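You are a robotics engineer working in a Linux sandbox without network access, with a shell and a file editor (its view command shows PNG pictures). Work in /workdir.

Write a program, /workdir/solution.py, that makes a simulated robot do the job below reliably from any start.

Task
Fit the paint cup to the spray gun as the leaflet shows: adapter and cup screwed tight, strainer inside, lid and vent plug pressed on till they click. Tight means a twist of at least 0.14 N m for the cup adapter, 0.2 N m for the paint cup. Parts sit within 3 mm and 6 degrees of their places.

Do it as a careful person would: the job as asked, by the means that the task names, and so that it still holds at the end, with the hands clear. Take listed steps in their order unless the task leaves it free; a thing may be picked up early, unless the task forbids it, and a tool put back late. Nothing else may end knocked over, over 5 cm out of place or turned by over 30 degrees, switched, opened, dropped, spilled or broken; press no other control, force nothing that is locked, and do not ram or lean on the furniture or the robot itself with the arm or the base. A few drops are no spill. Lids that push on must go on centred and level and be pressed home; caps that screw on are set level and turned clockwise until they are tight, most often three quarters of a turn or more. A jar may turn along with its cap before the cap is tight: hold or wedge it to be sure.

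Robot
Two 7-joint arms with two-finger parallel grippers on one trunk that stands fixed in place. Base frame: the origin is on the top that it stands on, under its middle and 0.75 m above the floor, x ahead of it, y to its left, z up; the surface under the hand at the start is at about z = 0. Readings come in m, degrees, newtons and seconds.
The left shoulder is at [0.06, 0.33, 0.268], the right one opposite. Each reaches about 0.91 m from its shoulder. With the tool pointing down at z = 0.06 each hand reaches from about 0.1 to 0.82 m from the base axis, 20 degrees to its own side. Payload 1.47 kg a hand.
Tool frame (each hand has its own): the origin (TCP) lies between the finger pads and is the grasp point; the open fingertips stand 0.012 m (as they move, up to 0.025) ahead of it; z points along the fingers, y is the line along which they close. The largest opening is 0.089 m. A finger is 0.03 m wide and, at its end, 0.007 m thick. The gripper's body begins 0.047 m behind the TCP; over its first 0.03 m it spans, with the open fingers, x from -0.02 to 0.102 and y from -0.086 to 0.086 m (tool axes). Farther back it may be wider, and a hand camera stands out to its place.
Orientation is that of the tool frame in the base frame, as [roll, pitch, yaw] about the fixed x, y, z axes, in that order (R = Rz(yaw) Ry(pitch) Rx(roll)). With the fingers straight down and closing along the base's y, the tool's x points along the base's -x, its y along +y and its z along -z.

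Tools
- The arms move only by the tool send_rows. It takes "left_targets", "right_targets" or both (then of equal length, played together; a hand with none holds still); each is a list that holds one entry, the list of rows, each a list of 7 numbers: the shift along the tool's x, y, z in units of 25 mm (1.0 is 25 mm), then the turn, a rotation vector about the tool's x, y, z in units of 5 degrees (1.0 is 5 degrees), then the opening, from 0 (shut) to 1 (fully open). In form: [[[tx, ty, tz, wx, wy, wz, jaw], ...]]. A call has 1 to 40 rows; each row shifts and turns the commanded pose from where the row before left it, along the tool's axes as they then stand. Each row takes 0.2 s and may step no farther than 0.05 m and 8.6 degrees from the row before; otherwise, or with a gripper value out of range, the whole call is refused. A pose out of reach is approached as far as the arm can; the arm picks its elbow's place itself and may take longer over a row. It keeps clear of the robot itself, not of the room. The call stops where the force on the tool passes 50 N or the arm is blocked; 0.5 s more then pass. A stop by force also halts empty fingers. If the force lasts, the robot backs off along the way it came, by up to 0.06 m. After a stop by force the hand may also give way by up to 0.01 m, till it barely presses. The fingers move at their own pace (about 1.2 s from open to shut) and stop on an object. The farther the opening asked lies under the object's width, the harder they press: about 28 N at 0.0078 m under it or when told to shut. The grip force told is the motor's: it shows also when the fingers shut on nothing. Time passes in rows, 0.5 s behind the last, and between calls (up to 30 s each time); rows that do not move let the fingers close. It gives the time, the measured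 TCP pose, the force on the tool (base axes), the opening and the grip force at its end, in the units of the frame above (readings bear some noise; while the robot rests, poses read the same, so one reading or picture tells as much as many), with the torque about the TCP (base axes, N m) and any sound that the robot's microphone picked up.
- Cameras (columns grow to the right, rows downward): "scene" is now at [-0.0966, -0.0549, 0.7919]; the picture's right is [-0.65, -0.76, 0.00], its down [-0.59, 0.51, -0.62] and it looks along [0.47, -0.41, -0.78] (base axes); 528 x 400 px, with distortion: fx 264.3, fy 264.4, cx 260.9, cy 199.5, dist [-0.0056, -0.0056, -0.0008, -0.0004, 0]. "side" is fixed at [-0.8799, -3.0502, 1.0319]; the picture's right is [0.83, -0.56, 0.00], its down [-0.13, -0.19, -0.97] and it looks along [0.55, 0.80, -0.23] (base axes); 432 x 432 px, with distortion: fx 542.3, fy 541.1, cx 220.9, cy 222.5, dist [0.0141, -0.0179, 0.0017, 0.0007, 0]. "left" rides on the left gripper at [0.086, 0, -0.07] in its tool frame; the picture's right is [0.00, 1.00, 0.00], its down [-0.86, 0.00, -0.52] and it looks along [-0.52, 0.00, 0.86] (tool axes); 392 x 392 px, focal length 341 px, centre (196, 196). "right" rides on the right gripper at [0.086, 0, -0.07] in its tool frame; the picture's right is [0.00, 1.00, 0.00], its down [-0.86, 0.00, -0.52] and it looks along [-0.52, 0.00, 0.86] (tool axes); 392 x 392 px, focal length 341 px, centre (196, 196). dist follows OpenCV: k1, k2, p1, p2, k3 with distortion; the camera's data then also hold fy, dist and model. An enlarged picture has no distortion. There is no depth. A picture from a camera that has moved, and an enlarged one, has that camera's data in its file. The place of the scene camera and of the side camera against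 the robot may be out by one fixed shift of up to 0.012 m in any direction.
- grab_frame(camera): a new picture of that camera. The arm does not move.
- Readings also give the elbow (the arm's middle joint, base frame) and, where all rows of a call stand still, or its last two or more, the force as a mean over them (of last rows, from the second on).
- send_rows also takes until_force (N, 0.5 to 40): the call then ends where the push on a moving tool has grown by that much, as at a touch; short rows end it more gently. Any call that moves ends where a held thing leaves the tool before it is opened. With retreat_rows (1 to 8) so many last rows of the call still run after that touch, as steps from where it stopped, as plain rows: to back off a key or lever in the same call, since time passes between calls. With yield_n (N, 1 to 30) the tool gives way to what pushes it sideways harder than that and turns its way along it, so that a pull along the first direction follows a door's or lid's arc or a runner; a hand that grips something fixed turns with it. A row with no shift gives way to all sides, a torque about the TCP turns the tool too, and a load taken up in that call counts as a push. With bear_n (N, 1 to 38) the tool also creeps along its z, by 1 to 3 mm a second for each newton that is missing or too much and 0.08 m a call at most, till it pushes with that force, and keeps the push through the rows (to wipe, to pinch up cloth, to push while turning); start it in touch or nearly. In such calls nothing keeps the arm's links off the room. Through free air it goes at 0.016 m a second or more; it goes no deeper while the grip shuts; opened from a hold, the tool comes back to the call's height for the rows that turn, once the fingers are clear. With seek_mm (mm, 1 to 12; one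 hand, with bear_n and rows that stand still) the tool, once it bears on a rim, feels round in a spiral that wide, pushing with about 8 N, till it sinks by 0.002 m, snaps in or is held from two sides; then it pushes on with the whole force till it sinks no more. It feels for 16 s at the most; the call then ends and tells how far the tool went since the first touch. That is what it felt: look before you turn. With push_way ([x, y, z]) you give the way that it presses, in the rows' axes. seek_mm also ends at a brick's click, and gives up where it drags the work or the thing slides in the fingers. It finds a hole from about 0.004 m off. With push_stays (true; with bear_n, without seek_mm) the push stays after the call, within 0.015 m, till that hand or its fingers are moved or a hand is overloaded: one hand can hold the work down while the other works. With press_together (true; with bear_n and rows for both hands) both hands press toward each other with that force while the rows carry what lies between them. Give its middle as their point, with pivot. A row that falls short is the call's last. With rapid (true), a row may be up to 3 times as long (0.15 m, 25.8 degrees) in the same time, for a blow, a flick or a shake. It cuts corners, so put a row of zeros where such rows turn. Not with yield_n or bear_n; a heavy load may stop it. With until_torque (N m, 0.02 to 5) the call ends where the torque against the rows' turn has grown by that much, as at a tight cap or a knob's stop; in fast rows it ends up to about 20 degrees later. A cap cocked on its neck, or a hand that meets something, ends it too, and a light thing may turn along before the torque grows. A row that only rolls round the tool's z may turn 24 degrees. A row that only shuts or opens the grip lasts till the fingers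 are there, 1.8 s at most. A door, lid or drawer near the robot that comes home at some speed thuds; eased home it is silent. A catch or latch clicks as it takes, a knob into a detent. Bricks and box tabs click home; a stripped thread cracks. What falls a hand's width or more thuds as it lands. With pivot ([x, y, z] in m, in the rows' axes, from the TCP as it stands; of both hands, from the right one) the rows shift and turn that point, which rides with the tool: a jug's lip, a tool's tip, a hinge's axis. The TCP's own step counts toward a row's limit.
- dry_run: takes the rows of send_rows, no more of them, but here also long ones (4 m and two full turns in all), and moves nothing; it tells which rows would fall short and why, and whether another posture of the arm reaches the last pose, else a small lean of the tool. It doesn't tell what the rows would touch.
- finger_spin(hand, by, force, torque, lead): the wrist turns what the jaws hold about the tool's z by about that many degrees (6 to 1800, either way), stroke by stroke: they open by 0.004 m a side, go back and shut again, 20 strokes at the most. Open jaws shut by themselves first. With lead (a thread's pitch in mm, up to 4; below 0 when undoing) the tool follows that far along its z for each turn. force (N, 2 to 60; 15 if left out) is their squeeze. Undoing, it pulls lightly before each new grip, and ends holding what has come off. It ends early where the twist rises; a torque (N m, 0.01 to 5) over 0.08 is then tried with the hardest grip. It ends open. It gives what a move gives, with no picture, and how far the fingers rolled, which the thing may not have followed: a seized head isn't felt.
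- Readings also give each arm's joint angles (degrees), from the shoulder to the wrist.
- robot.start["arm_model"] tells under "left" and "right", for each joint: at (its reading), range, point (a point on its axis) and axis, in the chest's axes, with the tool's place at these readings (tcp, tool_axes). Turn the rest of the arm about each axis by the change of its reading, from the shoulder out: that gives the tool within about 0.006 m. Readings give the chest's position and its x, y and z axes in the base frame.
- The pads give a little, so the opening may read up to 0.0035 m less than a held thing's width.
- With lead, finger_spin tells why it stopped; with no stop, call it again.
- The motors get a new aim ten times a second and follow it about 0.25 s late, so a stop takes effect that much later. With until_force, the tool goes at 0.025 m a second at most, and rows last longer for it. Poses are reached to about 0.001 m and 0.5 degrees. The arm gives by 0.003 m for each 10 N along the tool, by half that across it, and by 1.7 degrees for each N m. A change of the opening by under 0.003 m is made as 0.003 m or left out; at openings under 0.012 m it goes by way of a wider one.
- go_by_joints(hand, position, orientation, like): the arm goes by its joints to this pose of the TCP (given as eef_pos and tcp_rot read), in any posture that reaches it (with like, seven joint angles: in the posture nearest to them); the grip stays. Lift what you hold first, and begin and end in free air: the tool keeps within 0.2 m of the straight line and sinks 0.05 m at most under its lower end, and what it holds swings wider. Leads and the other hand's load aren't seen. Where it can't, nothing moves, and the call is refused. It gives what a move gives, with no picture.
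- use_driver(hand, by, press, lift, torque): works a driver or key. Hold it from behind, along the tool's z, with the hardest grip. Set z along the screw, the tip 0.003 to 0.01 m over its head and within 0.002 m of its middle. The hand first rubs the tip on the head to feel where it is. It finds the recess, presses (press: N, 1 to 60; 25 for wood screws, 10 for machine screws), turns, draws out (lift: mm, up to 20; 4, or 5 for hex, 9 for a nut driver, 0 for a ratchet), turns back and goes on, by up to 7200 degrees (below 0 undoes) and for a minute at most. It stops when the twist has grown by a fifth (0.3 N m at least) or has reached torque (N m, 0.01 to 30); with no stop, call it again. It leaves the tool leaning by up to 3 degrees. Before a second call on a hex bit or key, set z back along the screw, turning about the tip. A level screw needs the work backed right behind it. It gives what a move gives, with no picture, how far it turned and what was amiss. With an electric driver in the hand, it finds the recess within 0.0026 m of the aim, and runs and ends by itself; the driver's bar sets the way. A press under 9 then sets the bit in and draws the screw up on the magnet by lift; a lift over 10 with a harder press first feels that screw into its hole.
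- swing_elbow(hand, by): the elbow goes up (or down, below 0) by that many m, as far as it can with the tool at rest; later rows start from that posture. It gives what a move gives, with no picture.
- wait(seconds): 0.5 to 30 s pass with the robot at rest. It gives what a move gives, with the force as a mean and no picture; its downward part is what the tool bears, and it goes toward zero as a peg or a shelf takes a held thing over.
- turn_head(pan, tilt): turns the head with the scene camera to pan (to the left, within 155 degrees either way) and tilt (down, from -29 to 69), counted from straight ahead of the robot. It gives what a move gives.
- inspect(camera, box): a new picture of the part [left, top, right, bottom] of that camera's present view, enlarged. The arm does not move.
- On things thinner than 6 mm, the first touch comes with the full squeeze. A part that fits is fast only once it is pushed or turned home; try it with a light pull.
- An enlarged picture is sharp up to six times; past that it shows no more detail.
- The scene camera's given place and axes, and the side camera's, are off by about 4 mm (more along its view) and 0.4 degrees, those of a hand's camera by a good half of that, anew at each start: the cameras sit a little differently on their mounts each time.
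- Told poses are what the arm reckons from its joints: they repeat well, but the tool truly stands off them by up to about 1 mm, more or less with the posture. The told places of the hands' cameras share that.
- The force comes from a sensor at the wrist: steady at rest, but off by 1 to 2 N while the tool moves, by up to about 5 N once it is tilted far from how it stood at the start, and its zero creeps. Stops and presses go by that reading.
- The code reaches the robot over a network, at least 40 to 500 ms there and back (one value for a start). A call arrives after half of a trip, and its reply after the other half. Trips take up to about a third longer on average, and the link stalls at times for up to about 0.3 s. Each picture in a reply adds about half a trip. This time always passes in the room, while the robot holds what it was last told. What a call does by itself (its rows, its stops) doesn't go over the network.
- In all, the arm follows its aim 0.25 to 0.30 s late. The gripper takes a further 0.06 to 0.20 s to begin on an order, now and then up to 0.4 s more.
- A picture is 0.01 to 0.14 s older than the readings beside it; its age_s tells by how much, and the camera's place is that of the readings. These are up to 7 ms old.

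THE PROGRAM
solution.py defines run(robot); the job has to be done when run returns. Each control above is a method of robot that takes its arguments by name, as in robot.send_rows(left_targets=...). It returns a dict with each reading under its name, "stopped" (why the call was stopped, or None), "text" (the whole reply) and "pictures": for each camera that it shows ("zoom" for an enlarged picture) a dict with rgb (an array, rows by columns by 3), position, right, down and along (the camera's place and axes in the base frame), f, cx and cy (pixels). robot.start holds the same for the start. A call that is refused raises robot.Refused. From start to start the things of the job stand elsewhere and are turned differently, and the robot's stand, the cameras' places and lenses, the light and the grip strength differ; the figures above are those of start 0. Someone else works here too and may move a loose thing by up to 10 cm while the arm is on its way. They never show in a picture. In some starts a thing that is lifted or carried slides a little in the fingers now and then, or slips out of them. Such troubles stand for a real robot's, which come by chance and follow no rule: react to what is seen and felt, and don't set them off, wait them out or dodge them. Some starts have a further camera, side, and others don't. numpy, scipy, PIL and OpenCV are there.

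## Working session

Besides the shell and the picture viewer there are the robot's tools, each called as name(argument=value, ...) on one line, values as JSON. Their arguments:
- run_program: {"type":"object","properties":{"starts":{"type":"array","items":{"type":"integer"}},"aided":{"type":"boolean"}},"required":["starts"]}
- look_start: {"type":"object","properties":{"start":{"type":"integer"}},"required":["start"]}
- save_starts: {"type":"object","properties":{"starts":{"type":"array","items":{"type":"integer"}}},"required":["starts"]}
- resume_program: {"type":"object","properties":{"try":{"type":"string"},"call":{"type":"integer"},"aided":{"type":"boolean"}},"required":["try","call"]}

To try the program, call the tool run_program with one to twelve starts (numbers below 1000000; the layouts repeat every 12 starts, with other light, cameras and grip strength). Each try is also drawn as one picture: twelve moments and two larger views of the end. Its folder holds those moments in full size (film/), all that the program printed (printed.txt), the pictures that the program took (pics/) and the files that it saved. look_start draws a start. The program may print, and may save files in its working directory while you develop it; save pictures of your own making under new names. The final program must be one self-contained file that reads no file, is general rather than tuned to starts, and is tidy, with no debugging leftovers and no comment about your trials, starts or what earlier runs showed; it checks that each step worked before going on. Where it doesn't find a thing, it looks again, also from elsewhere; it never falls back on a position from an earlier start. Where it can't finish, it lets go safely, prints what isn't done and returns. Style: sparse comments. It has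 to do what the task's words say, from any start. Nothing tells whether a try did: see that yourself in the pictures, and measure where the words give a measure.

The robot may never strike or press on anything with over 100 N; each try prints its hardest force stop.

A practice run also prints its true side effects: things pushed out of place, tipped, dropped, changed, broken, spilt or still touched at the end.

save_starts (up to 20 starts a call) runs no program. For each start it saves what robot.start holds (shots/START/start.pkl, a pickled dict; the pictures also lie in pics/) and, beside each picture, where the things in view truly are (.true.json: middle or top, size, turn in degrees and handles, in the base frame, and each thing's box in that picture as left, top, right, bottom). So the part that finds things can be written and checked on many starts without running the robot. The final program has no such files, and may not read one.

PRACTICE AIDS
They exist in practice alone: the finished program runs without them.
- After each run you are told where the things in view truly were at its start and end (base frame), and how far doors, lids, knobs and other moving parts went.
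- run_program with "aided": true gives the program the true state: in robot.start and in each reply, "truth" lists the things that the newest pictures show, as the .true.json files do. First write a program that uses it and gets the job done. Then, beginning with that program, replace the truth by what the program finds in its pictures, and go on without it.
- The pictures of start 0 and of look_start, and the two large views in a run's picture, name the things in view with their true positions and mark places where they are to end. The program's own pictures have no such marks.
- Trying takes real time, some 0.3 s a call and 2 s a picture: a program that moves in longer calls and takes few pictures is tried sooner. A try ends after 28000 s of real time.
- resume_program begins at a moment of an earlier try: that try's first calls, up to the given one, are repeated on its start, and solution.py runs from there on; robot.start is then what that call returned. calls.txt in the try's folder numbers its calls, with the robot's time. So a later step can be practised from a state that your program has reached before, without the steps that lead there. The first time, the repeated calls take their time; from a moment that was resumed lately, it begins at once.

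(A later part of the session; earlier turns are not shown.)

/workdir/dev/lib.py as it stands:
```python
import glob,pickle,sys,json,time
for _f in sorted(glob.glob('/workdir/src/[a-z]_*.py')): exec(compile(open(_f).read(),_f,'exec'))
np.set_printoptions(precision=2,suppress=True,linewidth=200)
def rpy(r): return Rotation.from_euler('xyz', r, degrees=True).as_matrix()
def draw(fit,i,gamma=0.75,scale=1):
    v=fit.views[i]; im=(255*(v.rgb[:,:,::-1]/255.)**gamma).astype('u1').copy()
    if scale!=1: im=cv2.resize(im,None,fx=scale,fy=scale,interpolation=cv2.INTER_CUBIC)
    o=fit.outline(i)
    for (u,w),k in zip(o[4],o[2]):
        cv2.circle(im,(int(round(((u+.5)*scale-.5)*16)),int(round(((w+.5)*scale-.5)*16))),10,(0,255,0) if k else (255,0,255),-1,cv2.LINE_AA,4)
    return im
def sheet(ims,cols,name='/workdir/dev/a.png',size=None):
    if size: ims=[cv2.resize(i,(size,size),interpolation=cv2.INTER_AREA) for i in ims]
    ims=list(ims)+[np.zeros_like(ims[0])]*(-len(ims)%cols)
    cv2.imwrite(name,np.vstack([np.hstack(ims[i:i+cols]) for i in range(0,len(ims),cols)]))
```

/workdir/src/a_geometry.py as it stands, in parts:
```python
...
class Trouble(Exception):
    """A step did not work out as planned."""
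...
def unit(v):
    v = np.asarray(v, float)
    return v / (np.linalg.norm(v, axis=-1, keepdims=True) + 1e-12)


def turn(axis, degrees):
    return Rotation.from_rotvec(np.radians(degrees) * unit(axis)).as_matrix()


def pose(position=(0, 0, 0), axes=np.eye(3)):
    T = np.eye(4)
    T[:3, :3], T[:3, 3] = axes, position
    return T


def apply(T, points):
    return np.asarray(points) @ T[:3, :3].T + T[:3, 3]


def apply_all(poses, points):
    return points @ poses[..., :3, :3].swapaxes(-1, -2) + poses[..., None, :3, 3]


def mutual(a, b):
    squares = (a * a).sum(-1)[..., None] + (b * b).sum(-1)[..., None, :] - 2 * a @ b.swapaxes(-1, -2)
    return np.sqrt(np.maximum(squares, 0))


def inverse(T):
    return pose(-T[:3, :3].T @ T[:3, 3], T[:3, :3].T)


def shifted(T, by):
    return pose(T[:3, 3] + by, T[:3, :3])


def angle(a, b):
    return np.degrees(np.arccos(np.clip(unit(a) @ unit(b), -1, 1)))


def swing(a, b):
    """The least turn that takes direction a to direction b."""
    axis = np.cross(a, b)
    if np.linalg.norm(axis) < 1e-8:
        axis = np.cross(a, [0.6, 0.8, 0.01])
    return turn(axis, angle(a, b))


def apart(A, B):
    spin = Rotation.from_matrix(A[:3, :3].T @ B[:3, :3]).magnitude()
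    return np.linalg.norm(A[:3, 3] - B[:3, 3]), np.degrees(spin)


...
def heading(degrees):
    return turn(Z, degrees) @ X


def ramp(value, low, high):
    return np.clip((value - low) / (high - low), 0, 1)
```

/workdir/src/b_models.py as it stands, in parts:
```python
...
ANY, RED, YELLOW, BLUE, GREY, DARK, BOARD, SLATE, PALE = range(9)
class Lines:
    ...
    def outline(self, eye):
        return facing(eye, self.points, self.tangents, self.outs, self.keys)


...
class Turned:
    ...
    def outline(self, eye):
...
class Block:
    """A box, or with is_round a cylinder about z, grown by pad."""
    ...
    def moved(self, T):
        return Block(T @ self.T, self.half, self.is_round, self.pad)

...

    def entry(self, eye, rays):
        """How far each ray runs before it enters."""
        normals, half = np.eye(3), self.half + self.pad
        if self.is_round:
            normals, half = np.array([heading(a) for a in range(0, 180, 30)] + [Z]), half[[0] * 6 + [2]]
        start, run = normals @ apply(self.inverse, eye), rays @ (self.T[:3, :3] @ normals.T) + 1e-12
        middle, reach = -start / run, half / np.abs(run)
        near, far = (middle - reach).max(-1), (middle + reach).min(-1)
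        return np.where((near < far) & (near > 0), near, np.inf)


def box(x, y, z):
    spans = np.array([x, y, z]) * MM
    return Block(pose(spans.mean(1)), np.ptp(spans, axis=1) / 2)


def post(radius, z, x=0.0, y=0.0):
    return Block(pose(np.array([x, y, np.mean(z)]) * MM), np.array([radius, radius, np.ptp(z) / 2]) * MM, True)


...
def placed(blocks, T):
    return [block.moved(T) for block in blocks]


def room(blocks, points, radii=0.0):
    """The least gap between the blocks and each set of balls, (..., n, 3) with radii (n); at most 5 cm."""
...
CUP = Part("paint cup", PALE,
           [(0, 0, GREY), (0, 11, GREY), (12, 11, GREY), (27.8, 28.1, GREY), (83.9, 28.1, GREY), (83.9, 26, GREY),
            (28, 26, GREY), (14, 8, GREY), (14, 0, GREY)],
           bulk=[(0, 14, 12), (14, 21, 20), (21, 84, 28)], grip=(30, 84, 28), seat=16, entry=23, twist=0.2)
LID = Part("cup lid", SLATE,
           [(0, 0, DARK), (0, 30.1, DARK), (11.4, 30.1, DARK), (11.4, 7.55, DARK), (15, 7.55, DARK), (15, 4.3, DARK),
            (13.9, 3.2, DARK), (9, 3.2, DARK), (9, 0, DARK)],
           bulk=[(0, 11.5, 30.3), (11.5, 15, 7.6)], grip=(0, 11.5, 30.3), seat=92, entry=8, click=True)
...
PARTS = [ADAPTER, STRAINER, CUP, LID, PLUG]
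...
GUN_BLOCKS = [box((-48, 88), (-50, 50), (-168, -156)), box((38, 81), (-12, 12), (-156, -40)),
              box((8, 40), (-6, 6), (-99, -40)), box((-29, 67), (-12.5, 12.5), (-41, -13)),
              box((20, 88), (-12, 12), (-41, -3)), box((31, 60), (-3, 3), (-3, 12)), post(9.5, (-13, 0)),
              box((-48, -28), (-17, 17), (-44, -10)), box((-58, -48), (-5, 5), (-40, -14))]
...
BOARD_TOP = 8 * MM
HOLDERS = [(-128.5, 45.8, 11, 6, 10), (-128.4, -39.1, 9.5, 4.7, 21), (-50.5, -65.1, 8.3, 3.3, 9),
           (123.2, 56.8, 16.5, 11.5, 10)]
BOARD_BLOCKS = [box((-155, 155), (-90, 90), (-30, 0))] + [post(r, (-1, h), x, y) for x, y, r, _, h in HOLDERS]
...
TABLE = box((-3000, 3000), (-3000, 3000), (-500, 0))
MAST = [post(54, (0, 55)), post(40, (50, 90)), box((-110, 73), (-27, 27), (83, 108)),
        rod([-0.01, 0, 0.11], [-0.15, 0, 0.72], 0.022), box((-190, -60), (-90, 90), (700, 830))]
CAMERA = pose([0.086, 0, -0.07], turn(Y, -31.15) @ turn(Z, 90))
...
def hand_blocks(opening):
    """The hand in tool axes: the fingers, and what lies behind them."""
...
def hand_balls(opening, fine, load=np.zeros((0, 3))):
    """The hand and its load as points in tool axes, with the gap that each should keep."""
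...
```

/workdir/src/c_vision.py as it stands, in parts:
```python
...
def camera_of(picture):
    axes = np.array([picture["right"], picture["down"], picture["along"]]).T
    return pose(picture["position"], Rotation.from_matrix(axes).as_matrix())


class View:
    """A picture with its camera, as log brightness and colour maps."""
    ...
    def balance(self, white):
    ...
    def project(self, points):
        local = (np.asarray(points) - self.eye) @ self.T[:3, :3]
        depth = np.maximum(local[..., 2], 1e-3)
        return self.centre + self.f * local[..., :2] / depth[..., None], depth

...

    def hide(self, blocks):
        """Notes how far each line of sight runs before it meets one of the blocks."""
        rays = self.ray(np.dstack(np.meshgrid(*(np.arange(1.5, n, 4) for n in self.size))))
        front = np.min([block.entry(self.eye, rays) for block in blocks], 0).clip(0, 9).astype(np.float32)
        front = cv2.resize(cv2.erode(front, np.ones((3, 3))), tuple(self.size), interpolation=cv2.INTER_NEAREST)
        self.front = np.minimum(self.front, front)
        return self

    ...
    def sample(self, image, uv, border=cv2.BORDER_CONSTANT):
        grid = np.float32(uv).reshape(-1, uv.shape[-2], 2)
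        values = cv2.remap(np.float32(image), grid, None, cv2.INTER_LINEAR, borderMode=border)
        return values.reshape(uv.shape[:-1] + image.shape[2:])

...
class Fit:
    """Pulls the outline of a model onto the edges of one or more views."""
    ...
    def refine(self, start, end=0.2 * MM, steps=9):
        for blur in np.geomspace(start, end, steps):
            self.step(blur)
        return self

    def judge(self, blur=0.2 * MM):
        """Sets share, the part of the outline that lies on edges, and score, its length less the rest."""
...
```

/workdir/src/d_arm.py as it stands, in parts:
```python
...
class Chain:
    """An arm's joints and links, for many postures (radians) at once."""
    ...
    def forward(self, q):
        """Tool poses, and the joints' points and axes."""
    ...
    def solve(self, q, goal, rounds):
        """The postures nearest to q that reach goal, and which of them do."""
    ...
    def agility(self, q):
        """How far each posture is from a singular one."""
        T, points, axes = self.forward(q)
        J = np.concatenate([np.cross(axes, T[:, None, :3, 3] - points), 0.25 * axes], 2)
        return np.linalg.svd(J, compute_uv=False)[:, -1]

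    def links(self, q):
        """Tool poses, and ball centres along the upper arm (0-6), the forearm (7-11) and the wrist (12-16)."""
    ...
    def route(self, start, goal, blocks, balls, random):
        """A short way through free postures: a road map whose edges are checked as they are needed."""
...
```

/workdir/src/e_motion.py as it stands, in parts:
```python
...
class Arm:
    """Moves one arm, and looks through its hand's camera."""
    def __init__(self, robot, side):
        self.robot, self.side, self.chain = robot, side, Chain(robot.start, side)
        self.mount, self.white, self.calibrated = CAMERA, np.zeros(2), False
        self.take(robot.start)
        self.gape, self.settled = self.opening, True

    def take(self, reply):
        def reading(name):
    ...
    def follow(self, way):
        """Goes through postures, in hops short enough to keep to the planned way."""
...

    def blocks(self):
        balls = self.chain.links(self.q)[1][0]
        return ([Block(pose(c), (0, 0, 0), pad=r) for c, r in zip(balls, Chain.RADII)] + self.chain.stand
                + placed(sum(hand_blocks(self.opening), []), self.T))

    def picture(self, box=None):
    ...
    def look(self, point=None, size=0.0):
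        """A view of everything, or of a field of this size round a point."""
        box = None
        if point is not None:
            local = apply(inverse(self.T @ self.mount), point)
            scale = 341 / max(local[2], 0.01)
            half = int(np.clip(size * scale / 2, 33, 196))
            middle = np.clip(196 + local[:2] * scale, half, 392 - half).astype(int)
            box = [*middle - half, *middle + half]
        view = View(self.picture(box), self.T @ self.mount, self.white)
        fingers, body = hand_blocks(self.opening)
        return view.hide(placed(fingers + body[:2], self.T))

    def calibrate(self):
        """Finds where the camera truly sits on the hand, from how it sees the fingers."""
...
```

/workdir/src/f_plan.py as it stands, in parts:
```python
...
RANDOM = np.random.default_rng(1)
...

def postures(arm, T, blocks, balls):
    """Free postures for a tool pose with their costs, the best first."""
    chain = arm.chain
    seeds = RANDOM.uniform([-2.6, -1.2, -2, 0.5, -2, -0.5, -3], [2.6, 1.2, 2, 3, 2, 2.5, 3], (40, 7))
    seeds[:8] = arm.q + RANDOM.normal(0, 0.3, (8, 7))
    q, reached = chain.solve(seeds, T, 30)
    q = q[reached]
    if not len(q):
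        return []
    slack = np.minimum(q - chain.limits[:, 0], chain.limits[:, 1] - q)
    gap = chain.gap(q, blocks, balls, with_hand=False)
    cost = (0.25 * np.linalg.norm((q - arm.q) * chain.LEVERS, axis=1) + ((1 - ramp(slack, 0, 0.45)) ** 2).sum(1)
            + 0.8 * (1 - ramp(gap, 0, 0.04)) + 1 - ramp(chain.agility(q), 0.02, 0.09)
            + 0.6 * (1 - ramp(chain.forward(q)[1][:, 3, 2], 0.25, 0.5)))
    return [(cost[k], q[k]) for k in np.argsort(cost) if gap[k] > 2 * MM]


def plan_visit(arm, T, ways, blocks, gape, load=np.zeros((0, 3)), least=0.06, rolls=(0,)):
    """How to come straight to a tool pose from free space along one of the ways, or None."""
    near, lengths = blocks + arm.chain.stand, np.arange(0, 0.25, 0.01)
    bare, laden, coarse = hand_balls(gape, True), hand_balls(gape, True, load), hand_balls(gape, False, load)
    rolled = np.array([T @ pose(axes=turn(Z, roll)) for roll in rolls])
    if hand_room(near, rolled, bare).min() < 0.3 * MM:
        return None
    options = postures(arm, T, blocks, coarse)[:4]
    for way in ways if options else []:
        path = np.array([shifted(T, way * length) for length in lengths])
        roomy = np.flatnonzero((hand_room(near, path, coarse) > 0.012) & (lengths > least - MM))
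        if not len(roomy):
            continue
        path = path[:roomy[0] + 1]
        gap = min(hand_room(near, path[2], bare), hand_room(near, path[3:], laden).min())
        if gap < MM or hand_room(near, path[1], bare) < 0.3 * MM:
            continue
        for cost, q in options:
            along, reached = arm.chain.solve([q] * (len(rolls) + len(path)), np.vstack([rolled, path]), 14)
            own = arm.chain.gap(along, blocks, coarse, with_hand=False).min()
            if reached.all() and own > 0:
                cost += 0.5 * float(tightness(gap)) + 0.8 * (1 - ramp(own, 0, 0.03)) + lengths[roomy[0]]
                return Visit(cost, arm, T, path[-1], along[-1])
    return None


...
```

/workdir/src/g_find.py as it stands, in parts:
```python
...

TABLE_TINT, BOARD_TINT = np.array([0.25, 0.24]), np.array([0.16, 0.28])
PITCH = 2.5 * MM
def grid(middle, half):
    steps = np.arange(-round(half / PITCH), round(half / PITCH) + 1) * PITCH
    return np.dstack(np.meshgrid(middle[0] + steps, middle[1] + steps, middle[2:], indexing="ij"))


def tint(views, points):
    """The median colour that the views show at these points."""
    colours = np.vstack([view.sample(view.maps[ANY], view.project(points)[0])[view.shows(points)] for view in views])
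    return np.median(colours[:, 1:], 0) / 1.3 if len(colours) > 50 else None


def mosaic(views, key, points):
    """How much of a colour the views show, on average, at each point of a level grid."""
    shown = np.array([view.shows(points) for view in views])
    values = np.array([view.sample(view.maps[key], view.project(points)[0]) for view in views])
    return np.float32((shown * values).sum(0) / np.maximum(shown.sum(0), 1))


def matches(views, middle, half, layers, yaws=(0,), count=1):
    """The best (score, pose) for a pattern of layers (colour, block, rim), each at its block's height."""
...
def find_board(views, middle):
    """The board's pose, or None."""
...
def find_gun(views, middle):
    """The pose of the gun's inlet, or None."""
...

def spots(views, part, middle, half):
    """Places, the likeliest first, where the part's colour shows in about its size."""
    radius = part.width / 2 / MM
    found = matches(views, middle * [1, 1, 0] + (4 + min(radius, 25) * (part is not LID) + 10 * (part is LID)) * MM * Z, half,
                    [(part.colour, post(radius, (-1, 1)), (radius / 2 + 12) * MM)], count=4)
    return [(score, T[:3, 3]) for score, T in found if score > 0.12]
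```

```bash
cd /workdir; python - <<'E'
s=open('src/f_plan.py').read()
a=s.index("def postures("); b=s.index("def plan_visit(")
s=s[:a]+'''def postures(arm, poses, blocks, balls, tries, with_hand=False):
    """Free postures that reach any of the tool poses, the best first: costs, postures and which pose."""
    chain, which = arm.chain, np.tile(np.arange(len(poses)), tries)
    seeds = RANDOM.uniform([-2.6, -1.2, -2, 0.5, -2, -0.5, -3], [2.6, 1.2, 2, 3, 2, 2.5, 3], (len(which), 7))
    near = max(len(poses), len(which) // 5)
    seeds[:near] = arm.q + RANDOM.normal(0, 0.2, (near, 7))
    q, reached = chain.solve(seeds, poses[which], 30)
    q, which = q[reached], which[reached]
    if not len(q):
        return np.zeros(0), q, which
    slack = np.minimum(q - chain.limits[:, 0], chain.limits[:, 1] - q)
    gap = chain.gap(q, blocks, balls, with_hand)
    cost = (0.25 * np.linalg.norm((q - arm.q) * chain.LEVERS, axis=1) + ((1 - ramp(slack, 0, 0.45)) ** 2).sum(1)
            + 0.8 * (1 - ramp(gap, 0, 0.04)) + 1 - ramp(chain.agility(q), 0.02, 0.09)
            + 0.6 * (1 - ramp(chain.forward(q)[1][:, 3, 2], 0.25, 0.5)))
    order = np.argsort(cost)
    order = order[gap[order] > 2 * MM]
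    return cost[order], q[order], which[order]


'''+s[b:]
s=s.replace("options = postures(arm, T, blocks, coarse)[:4]","options = list(zip(*postures(arm, T[None], blocks, coarse, 40)))[:4]")
s=s.replace("for cost, q in options:","for cost, q, _ in options:")
open('src/f_plan.py','w').write(s)
s=open('src/e_motion.py').read()
s=s.replace('''    def blocks(self):
        balls = self.chain.links(self.q)[1][0]
        return ([Block(pose(c), (0, 0, 0), pad=r) for c, r in zip(balls, Chain.RADII)] + self.chain.stand
                + placed(sum(hand_blocks(self.opening), []), self.T))
''','''    def blocks(self, q=None):
        (T,), (balls,) = self.chain.links(self.q if q is None else q)
        return ([Block(pose(c), (0, 0, 0), pad=r) for c, r in zip(balls, Chain.RADII)] + self.chain.stand
                + placed(sum(hand_blocks(self.opening), []), T))

    def balls(self):
        load = apply(self.hold, self.part.skin) if self.part else np.zeros((0, 3))
        return hand_balls(self.opening, False, load)
''')
s=s.replace('''        self.gape, self.settled = self.opening, True
''','''        self.gape, self.settled = self.opening, True
        self.part = self.hold = None
''')
s=s.replace('''        fingers, body = hand_blocks(self.opening)
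        return view.hide(placed(fingers + body[:2], self.T))
''','''        fingers, body = hand_blocks(self.opening)
        return view.hide(placed(fingers + body[:2], self.T) + self.blocks()[:12] + self.chain.stand)
''')
open('src/e_motion.py','w').write(s)
s=open('src/b_models.py').read()
s=s.replace('''    def entry(self, eye, rays):
        """How far each ray runs before it enters."""
        normals, half = np.eye(3), self.half + self.pad
        if self.is_round:
            normals, half = np.array([heading(a) for a in range(0, 180, 30)] + [Z]), half[[0] * 6 + [2]]
''','''    def entry(self, eye, rays, margin):
        """How far each ray runs before it enters."""
        normals = np.array([heading(a) for a in range(0, 180, 30 if self.is_round or self.pad else 90)] + [Z])
        if self.pad:
            normals = np.vstack([normals, unit(normals[:6:2] + Z), unit(normals[:6:2] - Z)])
        half = self.half[[0] * 6 + [2]] if self.is_round else np.abs(normals) @ self.half
        half = half + self.pad + margin
''')
open('src/b_models.py','w').write(s)
s=open('src/c_vision.py').read()
s=s.replace("def hide(self, blocks):","def hide(self, blocks, margin=0.0):").replace("block.entry(self.eye, rays)","block.entry(self.eye, rays, margin)")
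open('src/c_vision.py','w').write(s)
s=open('src/g_find.py').read()
a=s.index("def spots(")
s=s[:a]+'''def spots(views, part, middle):
    """Places, the likeliest first, where the part's colour shows in about its size."""
    radius = part.width / 2 / MM
    height = 14 if part is LID else radius + 6
    found = matches(views, middle * [1, 1, 0] + height * MM * Z, 0.6,
                    [(part.colour, post(radius, (-1, 1)), (radius / 2 + 12) * MM)], count=5)
    return [(score, T[:3, 3]) for score, T in found if score > 0.12]


def lowered(part, P, supports):
    """The pose at which the part rests on the supports."""
    for _ in range(3):
        P = shifted(P, -Z * room(supports, apply(P, part.shape.rings[::3, :3])))
    return P


def colouring(part, P, views, offsets=np.zeros((1, 3))):
    """How well the part's colour shows where it should, for each shift of its pose."""
    ring = [0.4 * part.width * heading(a) + z * Z for a in range(0, 360, 45)
            for z in part.grip.mean() + np.ptp(part.grip) * np.array([-0.35, 0, 0.35])]
    points = apply(P, ring) + offsets[:, None]
    key = part.colour if part.colour in (RED, YELLOW, BLUE) else GREY
    return np.mean([view.sample(view.maps[key], view.project(points)[0]).mean(1) for view in views], 0)


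def identify(part, views, spot, supports):
    """The best fit of the part near a spot, however it lies."""
    fits, offsets = [], grid(np.zeros(3), 0.015).reshape(-1, 3)
    for tilt, yaw in [(0, 0), (180, 0)] + list(itertools.product((60, 90), range(0, 360, 30))):
        axes = turn(Z, yaw) @ turn(Y, tilt)
        P = lowered(part, pose(spot * [1, 1, 0] + 0.07 * Z - axes[:, 2] * part.grip.mean(), axes), supports)
        liking = colouring(part, P, views, offsets) - 6 * np.linalg.norm(offsets, axis=1)
        fit = Fit(part.shape, views, shifted(P, offsets[liking.argmax()]), [4 * MM] * 2 + [2 * MM] + [10] * 3)
        fits.append(fit.refine(MM + part.width / 12, 0.6 * MM, 5).judge(0.5 * MM))
    fits.sort(key=lambda fit: -fit.score)
    return max((fit.refine(MM).judge() for fit in fits[:4]), key=lambda fit: fit.score)


'''
s=s.replace("TABLE_TINT, BOARD_TINT = np.array([0.25, 0.24])","TABLE_TINT, BOARD_TINT = np.array([0.27, 0.25])")
open('src/g_find.py','w').write(s)
E
cat > src/h_cell.py <<'E'
# ---------------------------------------------------------------- the work place

PARK = np.radians([-80, -20, 0, 95, 0, 105, 90])
SLANTS = [Z] + [turn(heading(a), 28) @ Z for a in range(0, 360, 45)]


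class Cell:
    """What is known about the work place, and how the arms get about and look round in it."""

    def __init__(self, robot):
        self.robot, self.arms = robot, [Arm(robot, side) for side in ("right", "left")]
        self.middle = self.board = self.gun = None
        self.places, self.fitted = {}, []

    def other(self, arm):
        return self.arms[arm is self.arms[0]]

    def supports(self):
        return [TABLE, BOARD_BLOCKS[0].moved(self.board), GUN_BLOCKS[0].moved(self.gun)]

    def things(self, without=None):
        blocks = [TABLE] + MAST
        if self.gun is not None:
            blocks += placed(BOARD_BLOCKS, self.board) + placed(GUN_BLOCKS, self.gun)
        for part, P in self.places.items():
            blocks += placed(part.blocks, P) if part is not without else []
        return blocks

    def obstacles(self, arm, without=None):
        """The known things, the parked other arm, and the room beyond the work area, where the arms stay high."""
        beyond = [box((255, 900), (-900, 900), (0, 140)), box((300, 900), (-900, 900), (0, 290)),
                  box((-30, 900), (320, 1500), (0, 100)), box((120, 900), (540, 1500), (0, 440))]
        if self.gun is None:
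            beyond.append(box((-900, 900), (-900, 900), (0, 200)))
        return self.things(without) + placed(beyond, pose(self.middle * [1, 1, 0])) + self.other(arm).blocks(PARK)

    def travel(self, arm, q):
        other = self.other(arm)
        if q is not PARK and np.abs(other.q - PARK).max() > 0.3:
            self.travel(other, PARK)
        for attempt in range(3):
            blocks = self.obstacles(arm) + other.blocks()
            try:
                return arm.follow(arm.chain.route(arm.q, q, blocks, arm.balls(), RANDOM))
            except Trouble:
                if attempt == 2:
                    raise

    def face(self, arm, points, distance, directions, without=None):
        """Brings the hand's camera to where it best sees the points, and tells from which direction."""
        cameras = np.array([pose(points.mean(0) + distance * d, swing(Z, -d) @ turn(Z, roll))
                            for d in directions for roll in range(0, 360, 45)])
        cost, q, which = postures(arm, cameras @ inverse(CAMERA), self.obstacles(arm), arm.balls(),
                                  3 + 24 // len(directions), with_hand=True)
        if not len(q):
            raise Trouble("no place to look from")
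        cost, q, which = cost[:80], q[:80], which[:80]
        eyes = cameras[which, None, None, :3, 3]
        sight = points[:, None] + np.linspace(0.1, 0.9, 18)[:, None] * (eyes - points[:, None])
        hidden = room(self.things(without) + arm.chain.stand, sight) < 5 * MM
        hidden |= (mutual(sight, arm.chain.links(q)[1][:, None, :12]) < Chain.RADII[:12]).any((2, 3))
        best = np.argmin(cost + 4 * hidden.mean(1))
        self.travel(arm, q[best])
        return directions[which[best] // 8]

    def nearest(self, point):
        """The arm to look with: a free one, near the point."""
        return min(self.arms, key=lambda arm: np.linalg.norm(arm.chain.shoulder - point) + (arm.part is not None)
                   + 0.2 * (np.abs(arm.q - PARK).max() < 0.3))

    def ready(self, arm):
        """Gets a camera ready for use, over the work area."""
        if not arm.calibrated:
            self.face(arm, self.middle[None], 0.45, SLANTS)
            arm.calibrate()
            view = arm.look()
            if self.board is None:
                colour, wanted = tint([view], grid(self.middle, 0.25)), TABLE_TINT
            else:
                colour, wanted = self.board_tint([view.hide(self.things(), 3 * MM)]), BOARD_TINT
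            arm.white = arm.white + (0 if colour is None else colour - wanted)

    def board_tint(self, views):
        return tint(views, apply(self.board, grid(5 * MM * Z, 0.08) * [1.8, 1, 1]))

    def find_work_area(self):
        """Finds roughly where the board lies, with the head's camera."""
        picture = self.robot.start["pictures"]["scene"]
        for pan in (0, -45, 45, -80, 80, None):
            view = View(picture, camera_of(picture)).hide(MAST[:3] + sum((arm.blocks() for arm in self.arms), []))
            colour = tint([view], grid(0.3 * X, 0.35))
            view.balance(np.zeros(2) if colour is None else colour - TABLE_TINT)
            score, T = matches([view], 0.3 * X + BOARD_TOP * Z, 0.7, [(BOARD, post(90, (-1, 1)), 0.2)])[0]
            if score > 0.2:
                self.middle = T[:3, 3]
                return
            if pan is not None:
                self.robot.turn_head(pan=pan, tilt=60)
                picture = self.robot.grab_frame(camera="scene")["pictures"]["scene"]
        raise Trouble("the board is not to be seen")

    def overview(self, arm, offsets):
        views = []
        for offset in offsets:
            self.face(arm, grid(self.middle + offset + 0.02 * Z, 0.12)[::24, ::24].reshape(-1, 3), 0.5, [Z])
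            views.append(arm.look().hide(MAST + self.other(arm).blocks(), 5 * MM))
        return views

    def survey(self):
        """Looks over the work area, finds the board and the gun, and returns the views."""
        arm = self.nearest(self.middle)
        self.ready(arm)
        views = self.overview(arm, [0 * X])
        for offsets in ([0.19 * Y, -0.19 * Y], [0.1 * X, 0.1 * Y - 0.05 * X, -0.1 * Y - 0.05 * X]):
            board = find_board(views, self.middle)
            self.middle = self.middle if board is None else board[:3, 3]
            views += self.overview(arm, offsets)
            board = find_board(views, self.middle)
            gun = None if board is None else find_gun(views, board[:3, 3])
            if gun is not None:
                self.middle, self.board, self.gun = board[:3, 3], board, gun
                return [view.hide(placed(GUN_BLOCKS, gun), 3 * MM) for view in views]
        raise Trouble("the gun is not to be seen")

    def examine(self, part, spot):
        """The part's pose if it lies at the spot, from two close looks."""
        arm, views, directions = self.nearest(spot), [], SLANTS
        self.ready(arm)
        for _ in range(2):
            seen_from = self.face(arm, spot + part.width / 2 * np.array([X, Y, -X, -Y]), 0.27, directions, part)
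            directions = [d for d in directions if angle(d, seen_from) > 25]
            views.append(arm.look(spot, 1.25 * max(part.shape.height, part.width) + 0.035).hide(self.things(part)))
        fit = identify(part, views, spot, self.supports())
        if fit.share > 0.42 and colouring(part, fit.T, views)[0] > 0.5:
            return self.rested(part, fit.T)
        return None

    def is_seated(self, P):
        holders = apply(self.board, [(x * MM, y * MM, 0) for x, y, *_ in HOLDERS])
        return abs(P[2, 2]) > 0.96 and np.linalg.norm((holders - P[:3, 3])[:, :2], axis=1).min() < 6 * MM

    def rested(self, part, P):
        low = lowered(part, P, self.supports())
        return low if apart(low, P)[0] < 3 * MM and not self.is_seated(P) else P

    def locate(self, part, views):
        """Finds a loose part in the views, or in further ones."""
        self.places.pop(part, None)
        tried = []
        for offsets in ([], [0.33 * Y, -0.33 * Y, 0.16 * X], [0.2 * Y - 0.15 * X, -0.2 * Y - 0.15 * X]):
            for offset in offsets:
                try:
                    views = views + self.overview(self.nearest(self.middle + offset), [offset])
                except Trouble:
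                    continue
            found = spots(views, part, self.middle)
            if part is CUP:
                holder = apply(self.board, np.array([*HOLDERS[3][:2], 50]) * MM)
                found.append((mosaic(views, GREY, grid(holder, 0.015)).mean() - 0.15, holder))
            found.sort(key=lambda f: 1.5 * np.linalg.norm(f[1] - self.middle) - f[0])
            for _, spot in [f for f in found if all(np.linalg.norm(f[1] - old) > 0.02 for old in tried)][:3]:
                tried.append(spot)
                try:
                    P = self.examine(part, spot)
                except Trouble:
                    continue
                if P is not None:
                    self.places[part] = P
                    return
        raise Trouble(f"the {part.name} is not to be found")


E
cat > dev/hooks.py <<'E'
# ---- dev hooks
import time, pickle, traceback, os
np.set_printoptions(precision=2,suppress=True,linewidth=200)
LOG=open('log.txt','w'); T0=time.time(); NCALL=[0]; NPIC=[0]; TRUTH={}
def note(*a):
    print(f'[{NCALL[0]} {time.time()-T0:.0f}s]',*a,file=LOG); LOG.flush()
def pp(T): return f"{T[:3,3]*1000} z{T[:3,2]}"
class Spy:
    def __init__(s,r): s._r=r; s.start=r.start; s.Refused=r.Refused; s.full=open('full.txt','w')
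    def __getattr__(s,name):
        def f(**kw):
            short={k:(v if not k.endswith('targets') else (len(v[0]),np.sum(v[0],0)[:6]*[25,25,25,5,5,5],round(v[0][0][6],3))) for k,v in kw.items()}
            try: r=getattr(s._r,name)(**kw)
            except s._r.Refused as e:
                note('REFUSED',name,e); raise
            NCALL[0]+=1
            print(f'--- {NCALL[0]} {name} {short}\n'+r['text'],file=s.full); s.full.flush()
            for t in r.get('truth') or []: TRUTH[t['name']]=t
            if r.get('stopped'): note(name,'stopped:',r['stopped'])
            for k in r:
                if 'sound' in k or 'heard' in k: note(name,k,r[k])
            if name=='go_by_joints':
                e=np.array(r[kw['hand']+'_joint angles'])-kw['like']
                if np.abs(e).max()>6: note('joint miss',e)
            return r
        return f
def draw(fit,i,gamma=0.75):
    v=fit.views[i]; im=(255*(v.rgb[:,:,::-1]/255.)**gamma).astype('u1').copy()
    o=fit.outline(i)
    for (u,w),k in zip(o[4],o[2]):
        cv2.circle(im,(int(round(u*16)),int(round(w*16))),10,(0,255,0) if k else (255,0,255),-1,cv2.LINE_AA,4)
    return im
def show(tag,fit,T=None):
    os.makedirs('fits',exist_ok=True); NPIC[0]+=1
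    cv2.imwrite(f'fits/{NPIC[0]:02d}_{tag}.jpg',np.hstack([draw(fit,i) for i in range(len(fit.views))]))
    note('fit',NPIC[0],tag,f'share {fit.share:.2f}',np.array(fit.shares),pp(fit.T),'moved',fit.moved[:3]*1000,np.degrees(fit.moved[3:6]))
def wrap(owner,name,after):
    g=owner if isinstance(owner,dict) else None
    f=g[name] if g is not None else getattr(owner,name)
    def w(*a,**k):
        t=time.process_time()
        try: r=f(*a,**k)
        except Trouble as e:
            note(name,'TROUBLE',e); raise
        after(r,a,time.process_time()-t); return r
    if g is not None: g[name]=w
    else: setattr(owner,name,w)
G=globals()
def _id(r,a,t):
    show('id_'+a[0].name[-4:].strip(),r); note('   colour',colouring(a[0],r.T,a[1]),'spot',a[2]*1000,'centre',apply(r.T,a[0].shape.middle)*1000,'tilt',round(angle(r.T[:3,2],Z),1),f'{t:.1f}s')
    os.makedirs('data',exist_ok=True); pickle.dump((a[0].name,[(dict(rgb=v.rgb,f=v.f,cx=v.centre[0]+.5,cy=v.centre[1]+.5),v.T,v.white,v.front[::4,::4]) for v in a[1]],a[2],[(b.T,b.half) for b in a[3]]),open(f'data/id{NPIC[0]:02d}.pkl','wb'))
wrap(G,'identify',_id)
wrap(G,'find_board',lambda r,a,t:note('board',None if r is None else pp(r),f'{t:.1f}s'))
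wrap(G,'find_gun',lambda r,a,t:note('gun',None if r is None else (r[:3,3]*1000,r[:3,0]),f'{t:.1f}s'))
wrap(G,'plan_grasp',lambda r,a,t:note('grasp',None if r is None else (round(r.cost,2),r.pick.arm.side,r.lean,r.hold[:3,3]*1000,round(r.gape*1000),'pick',round(r.pick.cost,2),pp(r.pick.T),np.degrees(r.pick.q).round(),'put',round(r.put.cost,2),pp(r.put.T)),f'{t:.1f}s'))
wrap(Chain,'route',lambda r,a,t:(len(r)>2 or t>1) and note('route',len(r),f'{t:.1f}s'))
wrap(Arm,'calibrate',lambda r,a,t:note('calibrated',a[0].side,(inverse(CAMERA)@a[0].mount)[:3,3]*1000))
wrap(Arm,'follow',lambda r,a,t:0)
wrap(Arm,'reach',lambda r,a,t:0)
wrap(Cell,'face',lambda r,a,t:0)
_balance=View.balance
def _b(s,w): s.white=np.array(w); _balance(s,w)
View.balance=_b
_run=run
def run(robot):
    try: _run(Spy(robot))
    except Exception:
        note(traceback.format_exc()); print(traceback.format_exc()[-300:])
    note('end')
E
cat > dev/build.py <<'E'
import glob,sys
src=''.join(open(f).read() for f in sorted(glob.glob('/workdir/src/[a-z]_*.py'))).rstrip()+'\n'
for extra in sys.argv[1:]: src+='\n\n'+open(f'/workdir/dev/{extra}.py').read()
open('/workdir/solution.py','w').write(src); compile(src,'solution.py','exec'); print(len(src.splitlines()),'lines')
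E
cat > dev/x1.py <<'E'
def run(robot):
    cell=Cell(robot); cell.find_work_area(); note('middle',cell.middle)
    views=cell.survey()
    for part in PARTS:
        cell.locate(part,views)
    pickle.dump(dict(middle=cell.middle,board=cell.board,gun=cell.gun,places={p.name:P for p,P in cell.places.items()},arms={a.side:(a.mount,a.white,a.calibrated,a.q) for a in cell.arms}),open('state.pkl','wb'))
E
python dev/build.py x1 hooks
```

```text
1263 lines
```

run_program(starts=[0,10])

```text
start 0: the program ran to its end; ended at 0 s after 0 calls; force stops 0; side effects: none; picture: runs/008_start0/film.png
truly, at the start (base frame, m): spray gun middle [0.27, -0.294, 0.098], turned -93.0 degrees; paint strainer middle [0.34, -0.196, 0.017], turned -16.0 degrees; cup adapter middle [0.192, -0.206, 0.021], turned 1.0 degrees; paint cup middle [0.289, -0.428, 0.05], turned -93.0 degrees; cup lid middle [0.211, -0.429, 0.016], turned 168.0 degrees; vent plug middle [0.176, -0.248, 0.02], turned -93.0 degrees; purple tape roll middle [0.511, -0.432, 0.023], turned 90.0 degrees; desk calendar middle [0.565, 0.095, 0.064], turned 94.0 degrees; webcam middle [0.351, 0.108, 0.044], turned 90.0 degrees; spray gun board middle [0.239, -0.302, 0.015], turned -93.0 degrees; spray gun leaflet middle [0.648, -0.25, 0.133], turned -90.0 degrees; computer monitor power button middle [0.491, 0.303, 0.084], slid to -0.0 (shut 0.0, open 0.004); computer mouse middle [0.465, 0.27, 0.019], turned 170.0 degrees
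truly, at the end (base frame, m): spray gun middle [0.27, -0.294, 0.098], turned -93.0 degrees; paint strainer middle [0.34, -0.196, 0.017], turned -16.0 degrees; cup adapter middle [0.192, -0.206, 0.021], turned 1.0 degrees; paint cup middle [0.289, -0.428, 0.05], turned -93.0 degrees; cup lid middle [0.211, -0.429, 0.016], turned 168.0 degrees; vent plug middle [0.176, -0.248, 0.02], turned -93.0 degrees; purple tape roll middle [0.511, -0.432, 0.023], turned 90.0 degrees; desk calendar middle [0.565, 0.095, 0.064], turned 94.0 degrees; webcam middle [0.351, 0.108, 0.044], turned 90.0 degrees; spray gun board middle [0.239, -0.302, 0.015], turned -93.0 degrees; spray gun leaflet middle [0.648, -0.25, 0.133], turned -90.0 degrees; computer monitor power button middle [0.491, 0.303, 0.084], slid to -0.0 (shut 0.0, open 0.004); computer mouse middle [0.465, 0.27, 0.019], turned 170.0 degrees
truly, parts that move: computer monitor power button slides from 0 (shut) to 4 (open) mm: -0 at the start, -0 to -0 on the way, -0 at the end
(), RANDOM))
                      ~~~~~~~~~~~~~~~^^^^^^^^^^^^^^^^^^^^^^^^^^^^^^^^^^^^^^^
  File "solution.py", line 1236, in w
    try: r=f(*a,**k)
           ~^^^^^^^^
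  File "solution.py", line 636, in route
    raise Trouble("no free way for the arm")
<run_path>.Trouble: no free way for the arm

start 10: the program ran to its end; ended at 0 s after 0 calls; force stops 0; side effects: none; picture: runs/008_start10/film.png
truly, at the start (base frame, m): spray gun middle [0.18, -0.06, 0.098], turned -90.0 degrees; paint strainer middle [0.082, 0.106, 0.006], turned -12.0 degrees; cup adapter middle [0.037, -0.139, 0.017], turned -164.0 degrees; paint cup middle [0.225, -0.307, 0.028], turned -96.0 degrees; cup lid middle [0.087, -0.23, 0.014], turned 149.0 degrees; vent plug middle [0.101, -0.032, 0.016], turned -78.0 degrees; spray gun leaflet middle [0.548, -0.05, 0.133], turned -90.0 degrees; purple tape roll middle [0.411, -0.232, 0.023], turned 90.0 degrees; desk calendar middle [0.465, 0.295, 0.064], turned 94.0 degrees; spray gun board middle [0.15, -0.07, 0.015], turned -90.0 degrees
truly, at the end (base frame, m): spray gun middle [0.18, -0.06, 0.098], turned -90.0 degrees; paint strainer middle [0.082, 0.106, 0.006], turned -12.0 degrees; cup adapter middle [0.037, -0.139, 0.017], turned -164.0 degrees; paint cup middle [0.225, -0.307, 0.028], turned -96.0 degrees; cup lid middle [0.087, -0.23, 0.014], turned 149.0 degrees; vent plug middle [0.101, -0.032, 0.016], turned -78.0 degrees; spray gun leaflet middle [0.548, -0.05, 0.133], turned -90.0 degrees; purple tape roll middle [0.411, -0.232, 0.023], turned 90.0 degrees; desk calendar middle [0.465, 0.295, 0.064], turned 94.0 degrees; spray gun board middle [0.15, -0.07, 0.015], turned -90.0 degrees
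(), RANDOM))
                      ~~~~~~~~~~~~~~~^^^^^^^^^^^^^^^^^^^^^^^^^^^^^^^^^^^^^^^
  File "solution.py", line 1236, in w
    try: r=f(*a,**k)
           ~^^^^^^^^
  File "solution.py", line 636, in route
    raise Trouble("no free way for the arm")
<run_path>.Trouble: no free way for the arm
```

```bash
cd /workdir; cat runs/008_start0/log.txt | head -5; python - <<'E'
exec(open('/workdir/dev/lib.py').read())
d=pickle.load(open('shots/0/start.pkl','rb'))
class R: start=d
c=Cell(R); c.find_work_area(); print(c.middle)
for a in c.arms:
    q=np.array([a.q,PARK]); T,L=a.chain.links(q); hand=apply_all(T,a.balls()[0]); rr=a.balls()[1]
    print(a.chain.gap(q,c.obstacles(a),a.balls())*1000,a.chain.gap(q,[],a.balls())*1000)
    print((mutual(hand,L[:,:12])-rr[:,None]-Chain.RADII[:12]).min(1)*1000)
    print([int(room([b],L[:,1:],Chain.RADII[1:]+.005).min()*1000) for b in c.obstacles(a)])
E
```

```text
[0 0s] middle [ 0.24 -0.18  0.01]
[0 1s] route TROUBLE no free way for the arm
[0 1s] route TROUBLE no free way for the arm
[0 1s] route TROUBLE no free way for the arm
[0 1s] face TROUBLE no free way for the arm
[ 0.24 -0.18  0.01]
[13. 13.] [50. 50.]
[[197.02 158.83 171.65 205.26 248.7  281.69 277.23 288.11 247.32 203.1  163.89 103.91]
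 [285.04 297.29 282.3  265.22 261.44 272.15 235.81 247.26 209.33 170.64 139.97  85.71]]
[49, 49, 49, 49, 49, 49, 49, 49, 49, 49, 13, 49, 49, 49, 49, 49, 49, 49, 49, 49, 49, 49, 49, 49, 49, 49, 49, 49, 49, 49, 49, 49, 49, 49, 49, 49, 49, 49, 49, 49, 49, 49, 49]
[13. 13.] [50. 50.]
[[398.81 383.69 357.56 342.79 340.84 332.45 274.45 302.62 250.5  188.59 156.64  97.31]
 [285.1  297.35 282.35 265.24 261.43 272.11 235.79 247.26 209.3  170.56 139.87  85.63]]
[49, 49, 49, 49, 49, 49, 49, 49, 49, 49, 13, 49, 49, 49, 49, 49, 49, 49, 49, 49, 49, 49, 49, 49, 49, 49, 49, 49, 49, 49, 49, 49, 49, 49, 49, 49, 49, 49, 49, 49, 49, 49, 49]
```

```bash
cd /workdir; sed -i 's/beyond.append(box((-900, 900), (-900, 900), (0, 200)))/beyond.append(box((-900, 900), (-900, 900), (0, 190)))/' src/h_cell.py
cat > dev/mock.py <<'E'
exec(open('/workdir/dev/lib.py').read())
class Mock:
    class Refused(Exception): pass
    def __init__(s,i):
        s.start=pickle.load(open(f'/workdir/shots/{i}/start.pkl','rb')); s.r={k:v for k,v in s.start.items() if k.startswith(('left_','right_'))}; s.r.update(stopped=None,text=''); s.n=0
    def go_by_joints(s,hand,position,orientation,like):
        s.n+=1; s.r.update({hand+'_eef_pos':position,hand+'_tcp_rot':orientation,hand+'_joint angles':like}); return dict(s.r)
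    def wait(s,seconds): return dict(s.r)
E
python - <<'E'
exec(open('/workdir/dev/mock.py').read())
for i in range(12):
    R=Mock(i); c=Cell(R); c.find_work_area(); t=time.time(); arm=c.nearest(c.middle)
    c.face(arm,c.middle[None],0.45,SLANTS); s=f'{i} {arm.side} {R.n} {np.degrees(arm.q).round()}'
    for o in (0*X,0.19*Y,-0.19*Y):
        c.face(arm, grid(c.middle + o + 0.02 * Z, 0.12)[::24, ::24].reshape(-1, 3), 0.5, [Z]); s+=f' {R.n} {np.degrees(arm.q).round()}'
    print(s,round(time.time()-t,1))
E
```

```text
0 right 9 [-61. -24.  34. 124.  18. 118. 140.] 11 [-40. -40.  57.  97.   8. 126. 127.] 13 [ -8. -43.  61. 101.   6.  95.  77.] 15 [-22. -42.  26. 118. -12. 114. 112.] 0.4
1 right 8 [-62. -16.  35. 118.  15. 116. 143.] 10 [-37. -33.  55.  99.   3. 122. 129.] 12 [ -3. -41.  55. 106.   3.  92.  76.] 14 [-31. -40.  29. 117. -12. 109. 106.] 0.5
2 right 10 [-54. -36.  34. 125.  13. 107. 102.] 12 [-49. -43.  57.  98.   8. 123. 117.] 14 [ -2. -40.  54. 107.   2.  91.  76.] 16 [-17. -35.  21. 116. -17. 111. 114.] 0.4
3 right 9 [-71. -18.  43. 118.  16. 117. 140.] 11 [-73. -43.  59.  92.  21. 136. 146.] 14 [ -7. -44.  56. 106.   6.  92.  73.] 16 [-20. -36.  23. 117. -15. 111. 112.] 0.4
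4 right 9 [-64. -15.  34. 117.  12. 116. 139.] 11 [-63. -36.  55.  97.  15. 132. 150.] 13 [ -56.  -35.   55.   98.   48.  129. -142.] 15 [ -71.  -36.    2.  119.   27.  116. -123.] 0.5
5 right 10 [-54. -46.  31. 131.  14. 111.  96.] 12 [-36. -43.  51. 102.   7. 125. 124.] 14 [  2. -42.  55. 105.   3.  96.  80.] 16 [-12. -42.  18. 121. -16. 115. 114.] 0.5
6 right 8 [-55. -15.  24. 119.   9. 116. 139.] 10 [-30. -39.  46. 106.   1. 121. 123.] 12 [  8. -45.  47. 113.   1.  94.  76.] 14 [ -7. -39.  10. 121. -22. 112. 113.] 0.5
7 right 8 [-62. -26.  30. 126.  13. 118. 134.] 10 [-26. -40.  47. 105.   4. 125. 129.] 12 [ 16. -34.  51. 107.  -5.  97.  90.] 14 [  2. -43.  10. 122. -20. 118. 120.] 0.4
8 right 7 [  55.  -39.  -17.  132.   19.   95. -108.] 8 [  56.  -36.  -16.  119.   21.  105. -104.] 10 [ 62. -32.   1. 124.  23.  66. -49.] 13 [ 30. -37.  10. 116.  -8. 129. 152.] 0.4
9 right 8 [-79. -28.  45. 122.  17. 120. 130.] 10 [-40. -44.  53. 101.   7. 125. 121.] 12 [ -1. -44.  55. 106.   5.  95.  77.] 14 [-22. -43.  23. 120. -14. 112. 109.] 0.5
10 right 10 [-60. -35.  61. 117.  18. 122. 116.] 13 [ 26. -31.  42. 105.  -2. 121. 132.] 16 [  18.  -22.   27.  108.   40.  101. -105.] 19 [  27.  -49.  -25.  119.    3.  131. -135.] 0.5
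11 right 10 [-41. -35.  43. 122.   9. 103.  78.] 12 [-10. -56.  42. 114.   3. 114.  92.] 15 [ -1. -48.  21. 126.  48.  98. -85.] 18 [ -16.  -35.  -22.  114.    9.  122. -134.] 0.4
```

```bash
cd /workdir; python dev/build.py x1 hooks
```

```text
1263 lines
```

run_program(starts=[10])

```text
start 10: the program ran to its end; ended at 126 s after 95 calls; force stops 1, the hardest at 58 N; side effects: none; picture: runs/009_start10/film.png
truly, at the start (base frame, m): spray gun middle [0.18, -0.06, 0.098], turned -90.0 degrees; paint strainer middle [0.082, 0.106, 0.006], turned -12.0 degrees; cup adapter middle [0.037, -0.139, 0.017], turned -164.0 degrees; paint cup middle [0.225, -0.307, 0.028], turned -96.0 degrees; cup lid middle [0.087, -0.23, 0.014], turned 149.0 degrees; vent plug middle [0.101, -0.032, 0.016], turned -78.0 degrees; spray gun leaflet middle [0.548, -0.05, 0.133], turned -90.0 degrees; purple tape roll middle [0.411, -0.232, 0.023], turned 90.0 degrees; desk calendar middle [0.465, 0.295, 0.064], turned 94.0 degrees; spray gun board middle [0.15, -0.07, 0.015], turned -90.0 degrees
truly, at the end (base frame, m): spray gun middle [0.18, -0.06, 0.098], turned -90.0 degrees; paint strainer middle [0.082, 0.106, 0.006], turned -12.0 degrees; cup adapter middle [0.037, -0.139, 0.017], turned -164.0 degrees; paint cup middle [0.225, -0.307, 0.028], turned -96.0 degrees; cup lid middle [0.087, -0.23, 0.014], turned 149.0 degrees; vent plug middle [0.101, -0.032, 0.016], turned -78.0 degrees; spray gun board middle [0.15, -0.07, 0.015], turned -90.0 degrees; webcam middle [0.251, 0.308, 0.044], turned 90.0 degrees; computer monitor middle [0.4, 0.768, 0.213], turned -80.0 degrees; purple tape roll middle [0.411, -0.232, 0.023], turned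 90.0 degrees; spray gun leaflet middle [0.548, -0.05, 0.133], turned -90.0 degrees; portable hard drive middle [0.19, 0.44, 0.011], turned 98.0 degrees
```

```bash
cd /workdir; cat runs/009_start10/log.txt | cut -c1-220; sed -n 1,12p runs/009_start10/full.txt | cut -c1-250; head -30 runs/009_start10/calls.txt | tr '\n' ';'
```

```text
[0 0s] middle [ 0.13 -0.14  0.01]
[0 0s] route 5 0.1s
[3 4s] go_by_joints stopped: stopped (left hand): the force on the tool passed its limit at 58 N (the readings are from after the stop); the commanded pose is now the measured one
[3 4s] follow TROUBLE the left arm left its way (stopped (left hand): the force on the tool passed its limit at 58 N (the readings are from after the stop); the commanded pose is now the measured one)
[18 17s] calibrated right [-0.56 -1.94 -1.57]
[24 22s] board [149.68 -69.65   7.98] z[0. 0. 1.] 0.3s
[34 33s] board [148.89 -69.88   7.95] z[0. 0. 1.] 0.4s
[34 34s] gun (array([179.88, -45.04, 175.98]), array([-0., -1., -0.])) 1.1s
[39 40s] route 4 0.8s
[45 47s] fit 1 id_pter share 0.74 [0.91 0.62] [  35.77 -139.56   35.63] z[ 0.03  0.01 -1.  ] moved [-2.68 -1.94  3.04] [ 0.83 -1.57  0.  ]
[45 47s]    colour [0.86] spot [  36.39 -137.38   18.4 ] centre [  36.22 -139.32   19.34] tilt 178.2 1.2s
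[45 53s] route 5 5.7s
[57 71s] joint miss [-8.33  0.3   8.1  -0.07  1.15  0.49 -0.63]
[59 73s] fit 2 id_iner share 0.86 [0.87 0.86] [81.95 89.64  2.24] z[0.01 0.99 0.11] moved [-1.78  3.92 -3.38] [ 6.44  0.   -0.59]
[59 73s]    colour [0.94] spot [ 83.89 115.12  11.5 ] centre [ 82.12 106.28   4.12] tilt 83.6 0.7s
[59 74s] route 4 0.2s
[69 83s] fit 3 id_cup share 0.72 [0.61 0.83] [ 182.19 -302.9    29.22] z[ 0.99 -0.11 -0.01] moved [-2.44  5.07  0.72] [ 0.    0.62 -6.04]
[69 83s]    colour [0.97] spot [ 241.39 -314.88   34.  ] centre [ 223.9  -307.31   28.77] tilt 90.6 1.1s
[69 85s] route 4 2.1s
[78 97s] route 3 0.1s
[84 103s] fit 4 id_lid share 0.82 [0.83 0.82] [  86.99 -228.47    6.67] z[-0.02 -0.22  0.97] moved [ 0.43  2.25 -1.47] [12.79 -1.28 -0.01]
[84 103s]    colour [0.98] spot [  86.39 -229.88   14.  ] centre [  86.83 -230.13   13.98] tilt 12.9 0.9s
[88 107s] route 4 0.2s
[95 113s] fit 5 id_plug share 0.79 [0.76 0.83] [108.77 -37.63  14.4 ] z[-0.75  0.66  0.02] moved [-0.25  0.32 -0.64] [  0.81   1.18 -11.68]
[95 113s]    colour [0.99] spot [ 98.89 -29.88  13.5 ] centre [101.68 -31.31  14.64] tilt 88.6 0.7s
[95 113s] end
--- 1 go_by_joints {'hand': 'left', 'position': [0.5695279596919196, 0.1842522935378823, 0.42448264976378003], 'orientation': [-172.74253229845314, 9.76736766485306, -126.00048845787394], 'like': [9.121209583010836, 4.472479733137059, 10.739112031947
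time: 2.0
left_eef_pos: [0.5699, 0.1848, 0.4248]
left_tcp_rot: [-172.6, 9.5, -126.0]
left_ft_force: [-0.4, 0.1, -0.6]
left_torque: [-0.02, -0.09, -0.01]
left_opening: 0.0888
left_grasp_force: 0.1
left_joint angles: [9.2, 4.5, 10.4, 82.3, -7.8, 83.5, -106.9]
left_elbow: [0.132, 0.3091, 0.5562]
right_eef_pos: [0.36, -0.4126, 0.3461]
right_tcp_rot: [179.9, 0.1, -180.0]
1 2.0 s go_by_joints;2 3.3 s go_by_joints;3 4.9 s go_by_joints;4 7.4 s go_by_joints;5 9.8 s go_by_joints;6 11.5 s go_by_joints;7 12.6 s go_by_joints;8 13.7 s go_by_joints;9 15.4 s send_rows;10 16.6 s wait;11 16.6 s inspect;12 18.1 s send_rows;13 19.2 s wait;14 19.3 s inspect;15 20.7 s send_rows;16 21.8 s wait;17 21.9 s inspect;18 22.0 s inspect;19 22.1 s grab_frame;20 23.5 s go_by_joints;21 24.7 s go_by_joints;22 26.0 s go_by_joints;23 27.1 s wait;24 27.2 s grab_frame;25 29.7 s go_by_joints;26 31.7 s go_by_joints;27 33.8 s go_by_joints;28 34.9 s wait;29 35.0 s grab_frame;30 36.4 s go_by_joints;
```

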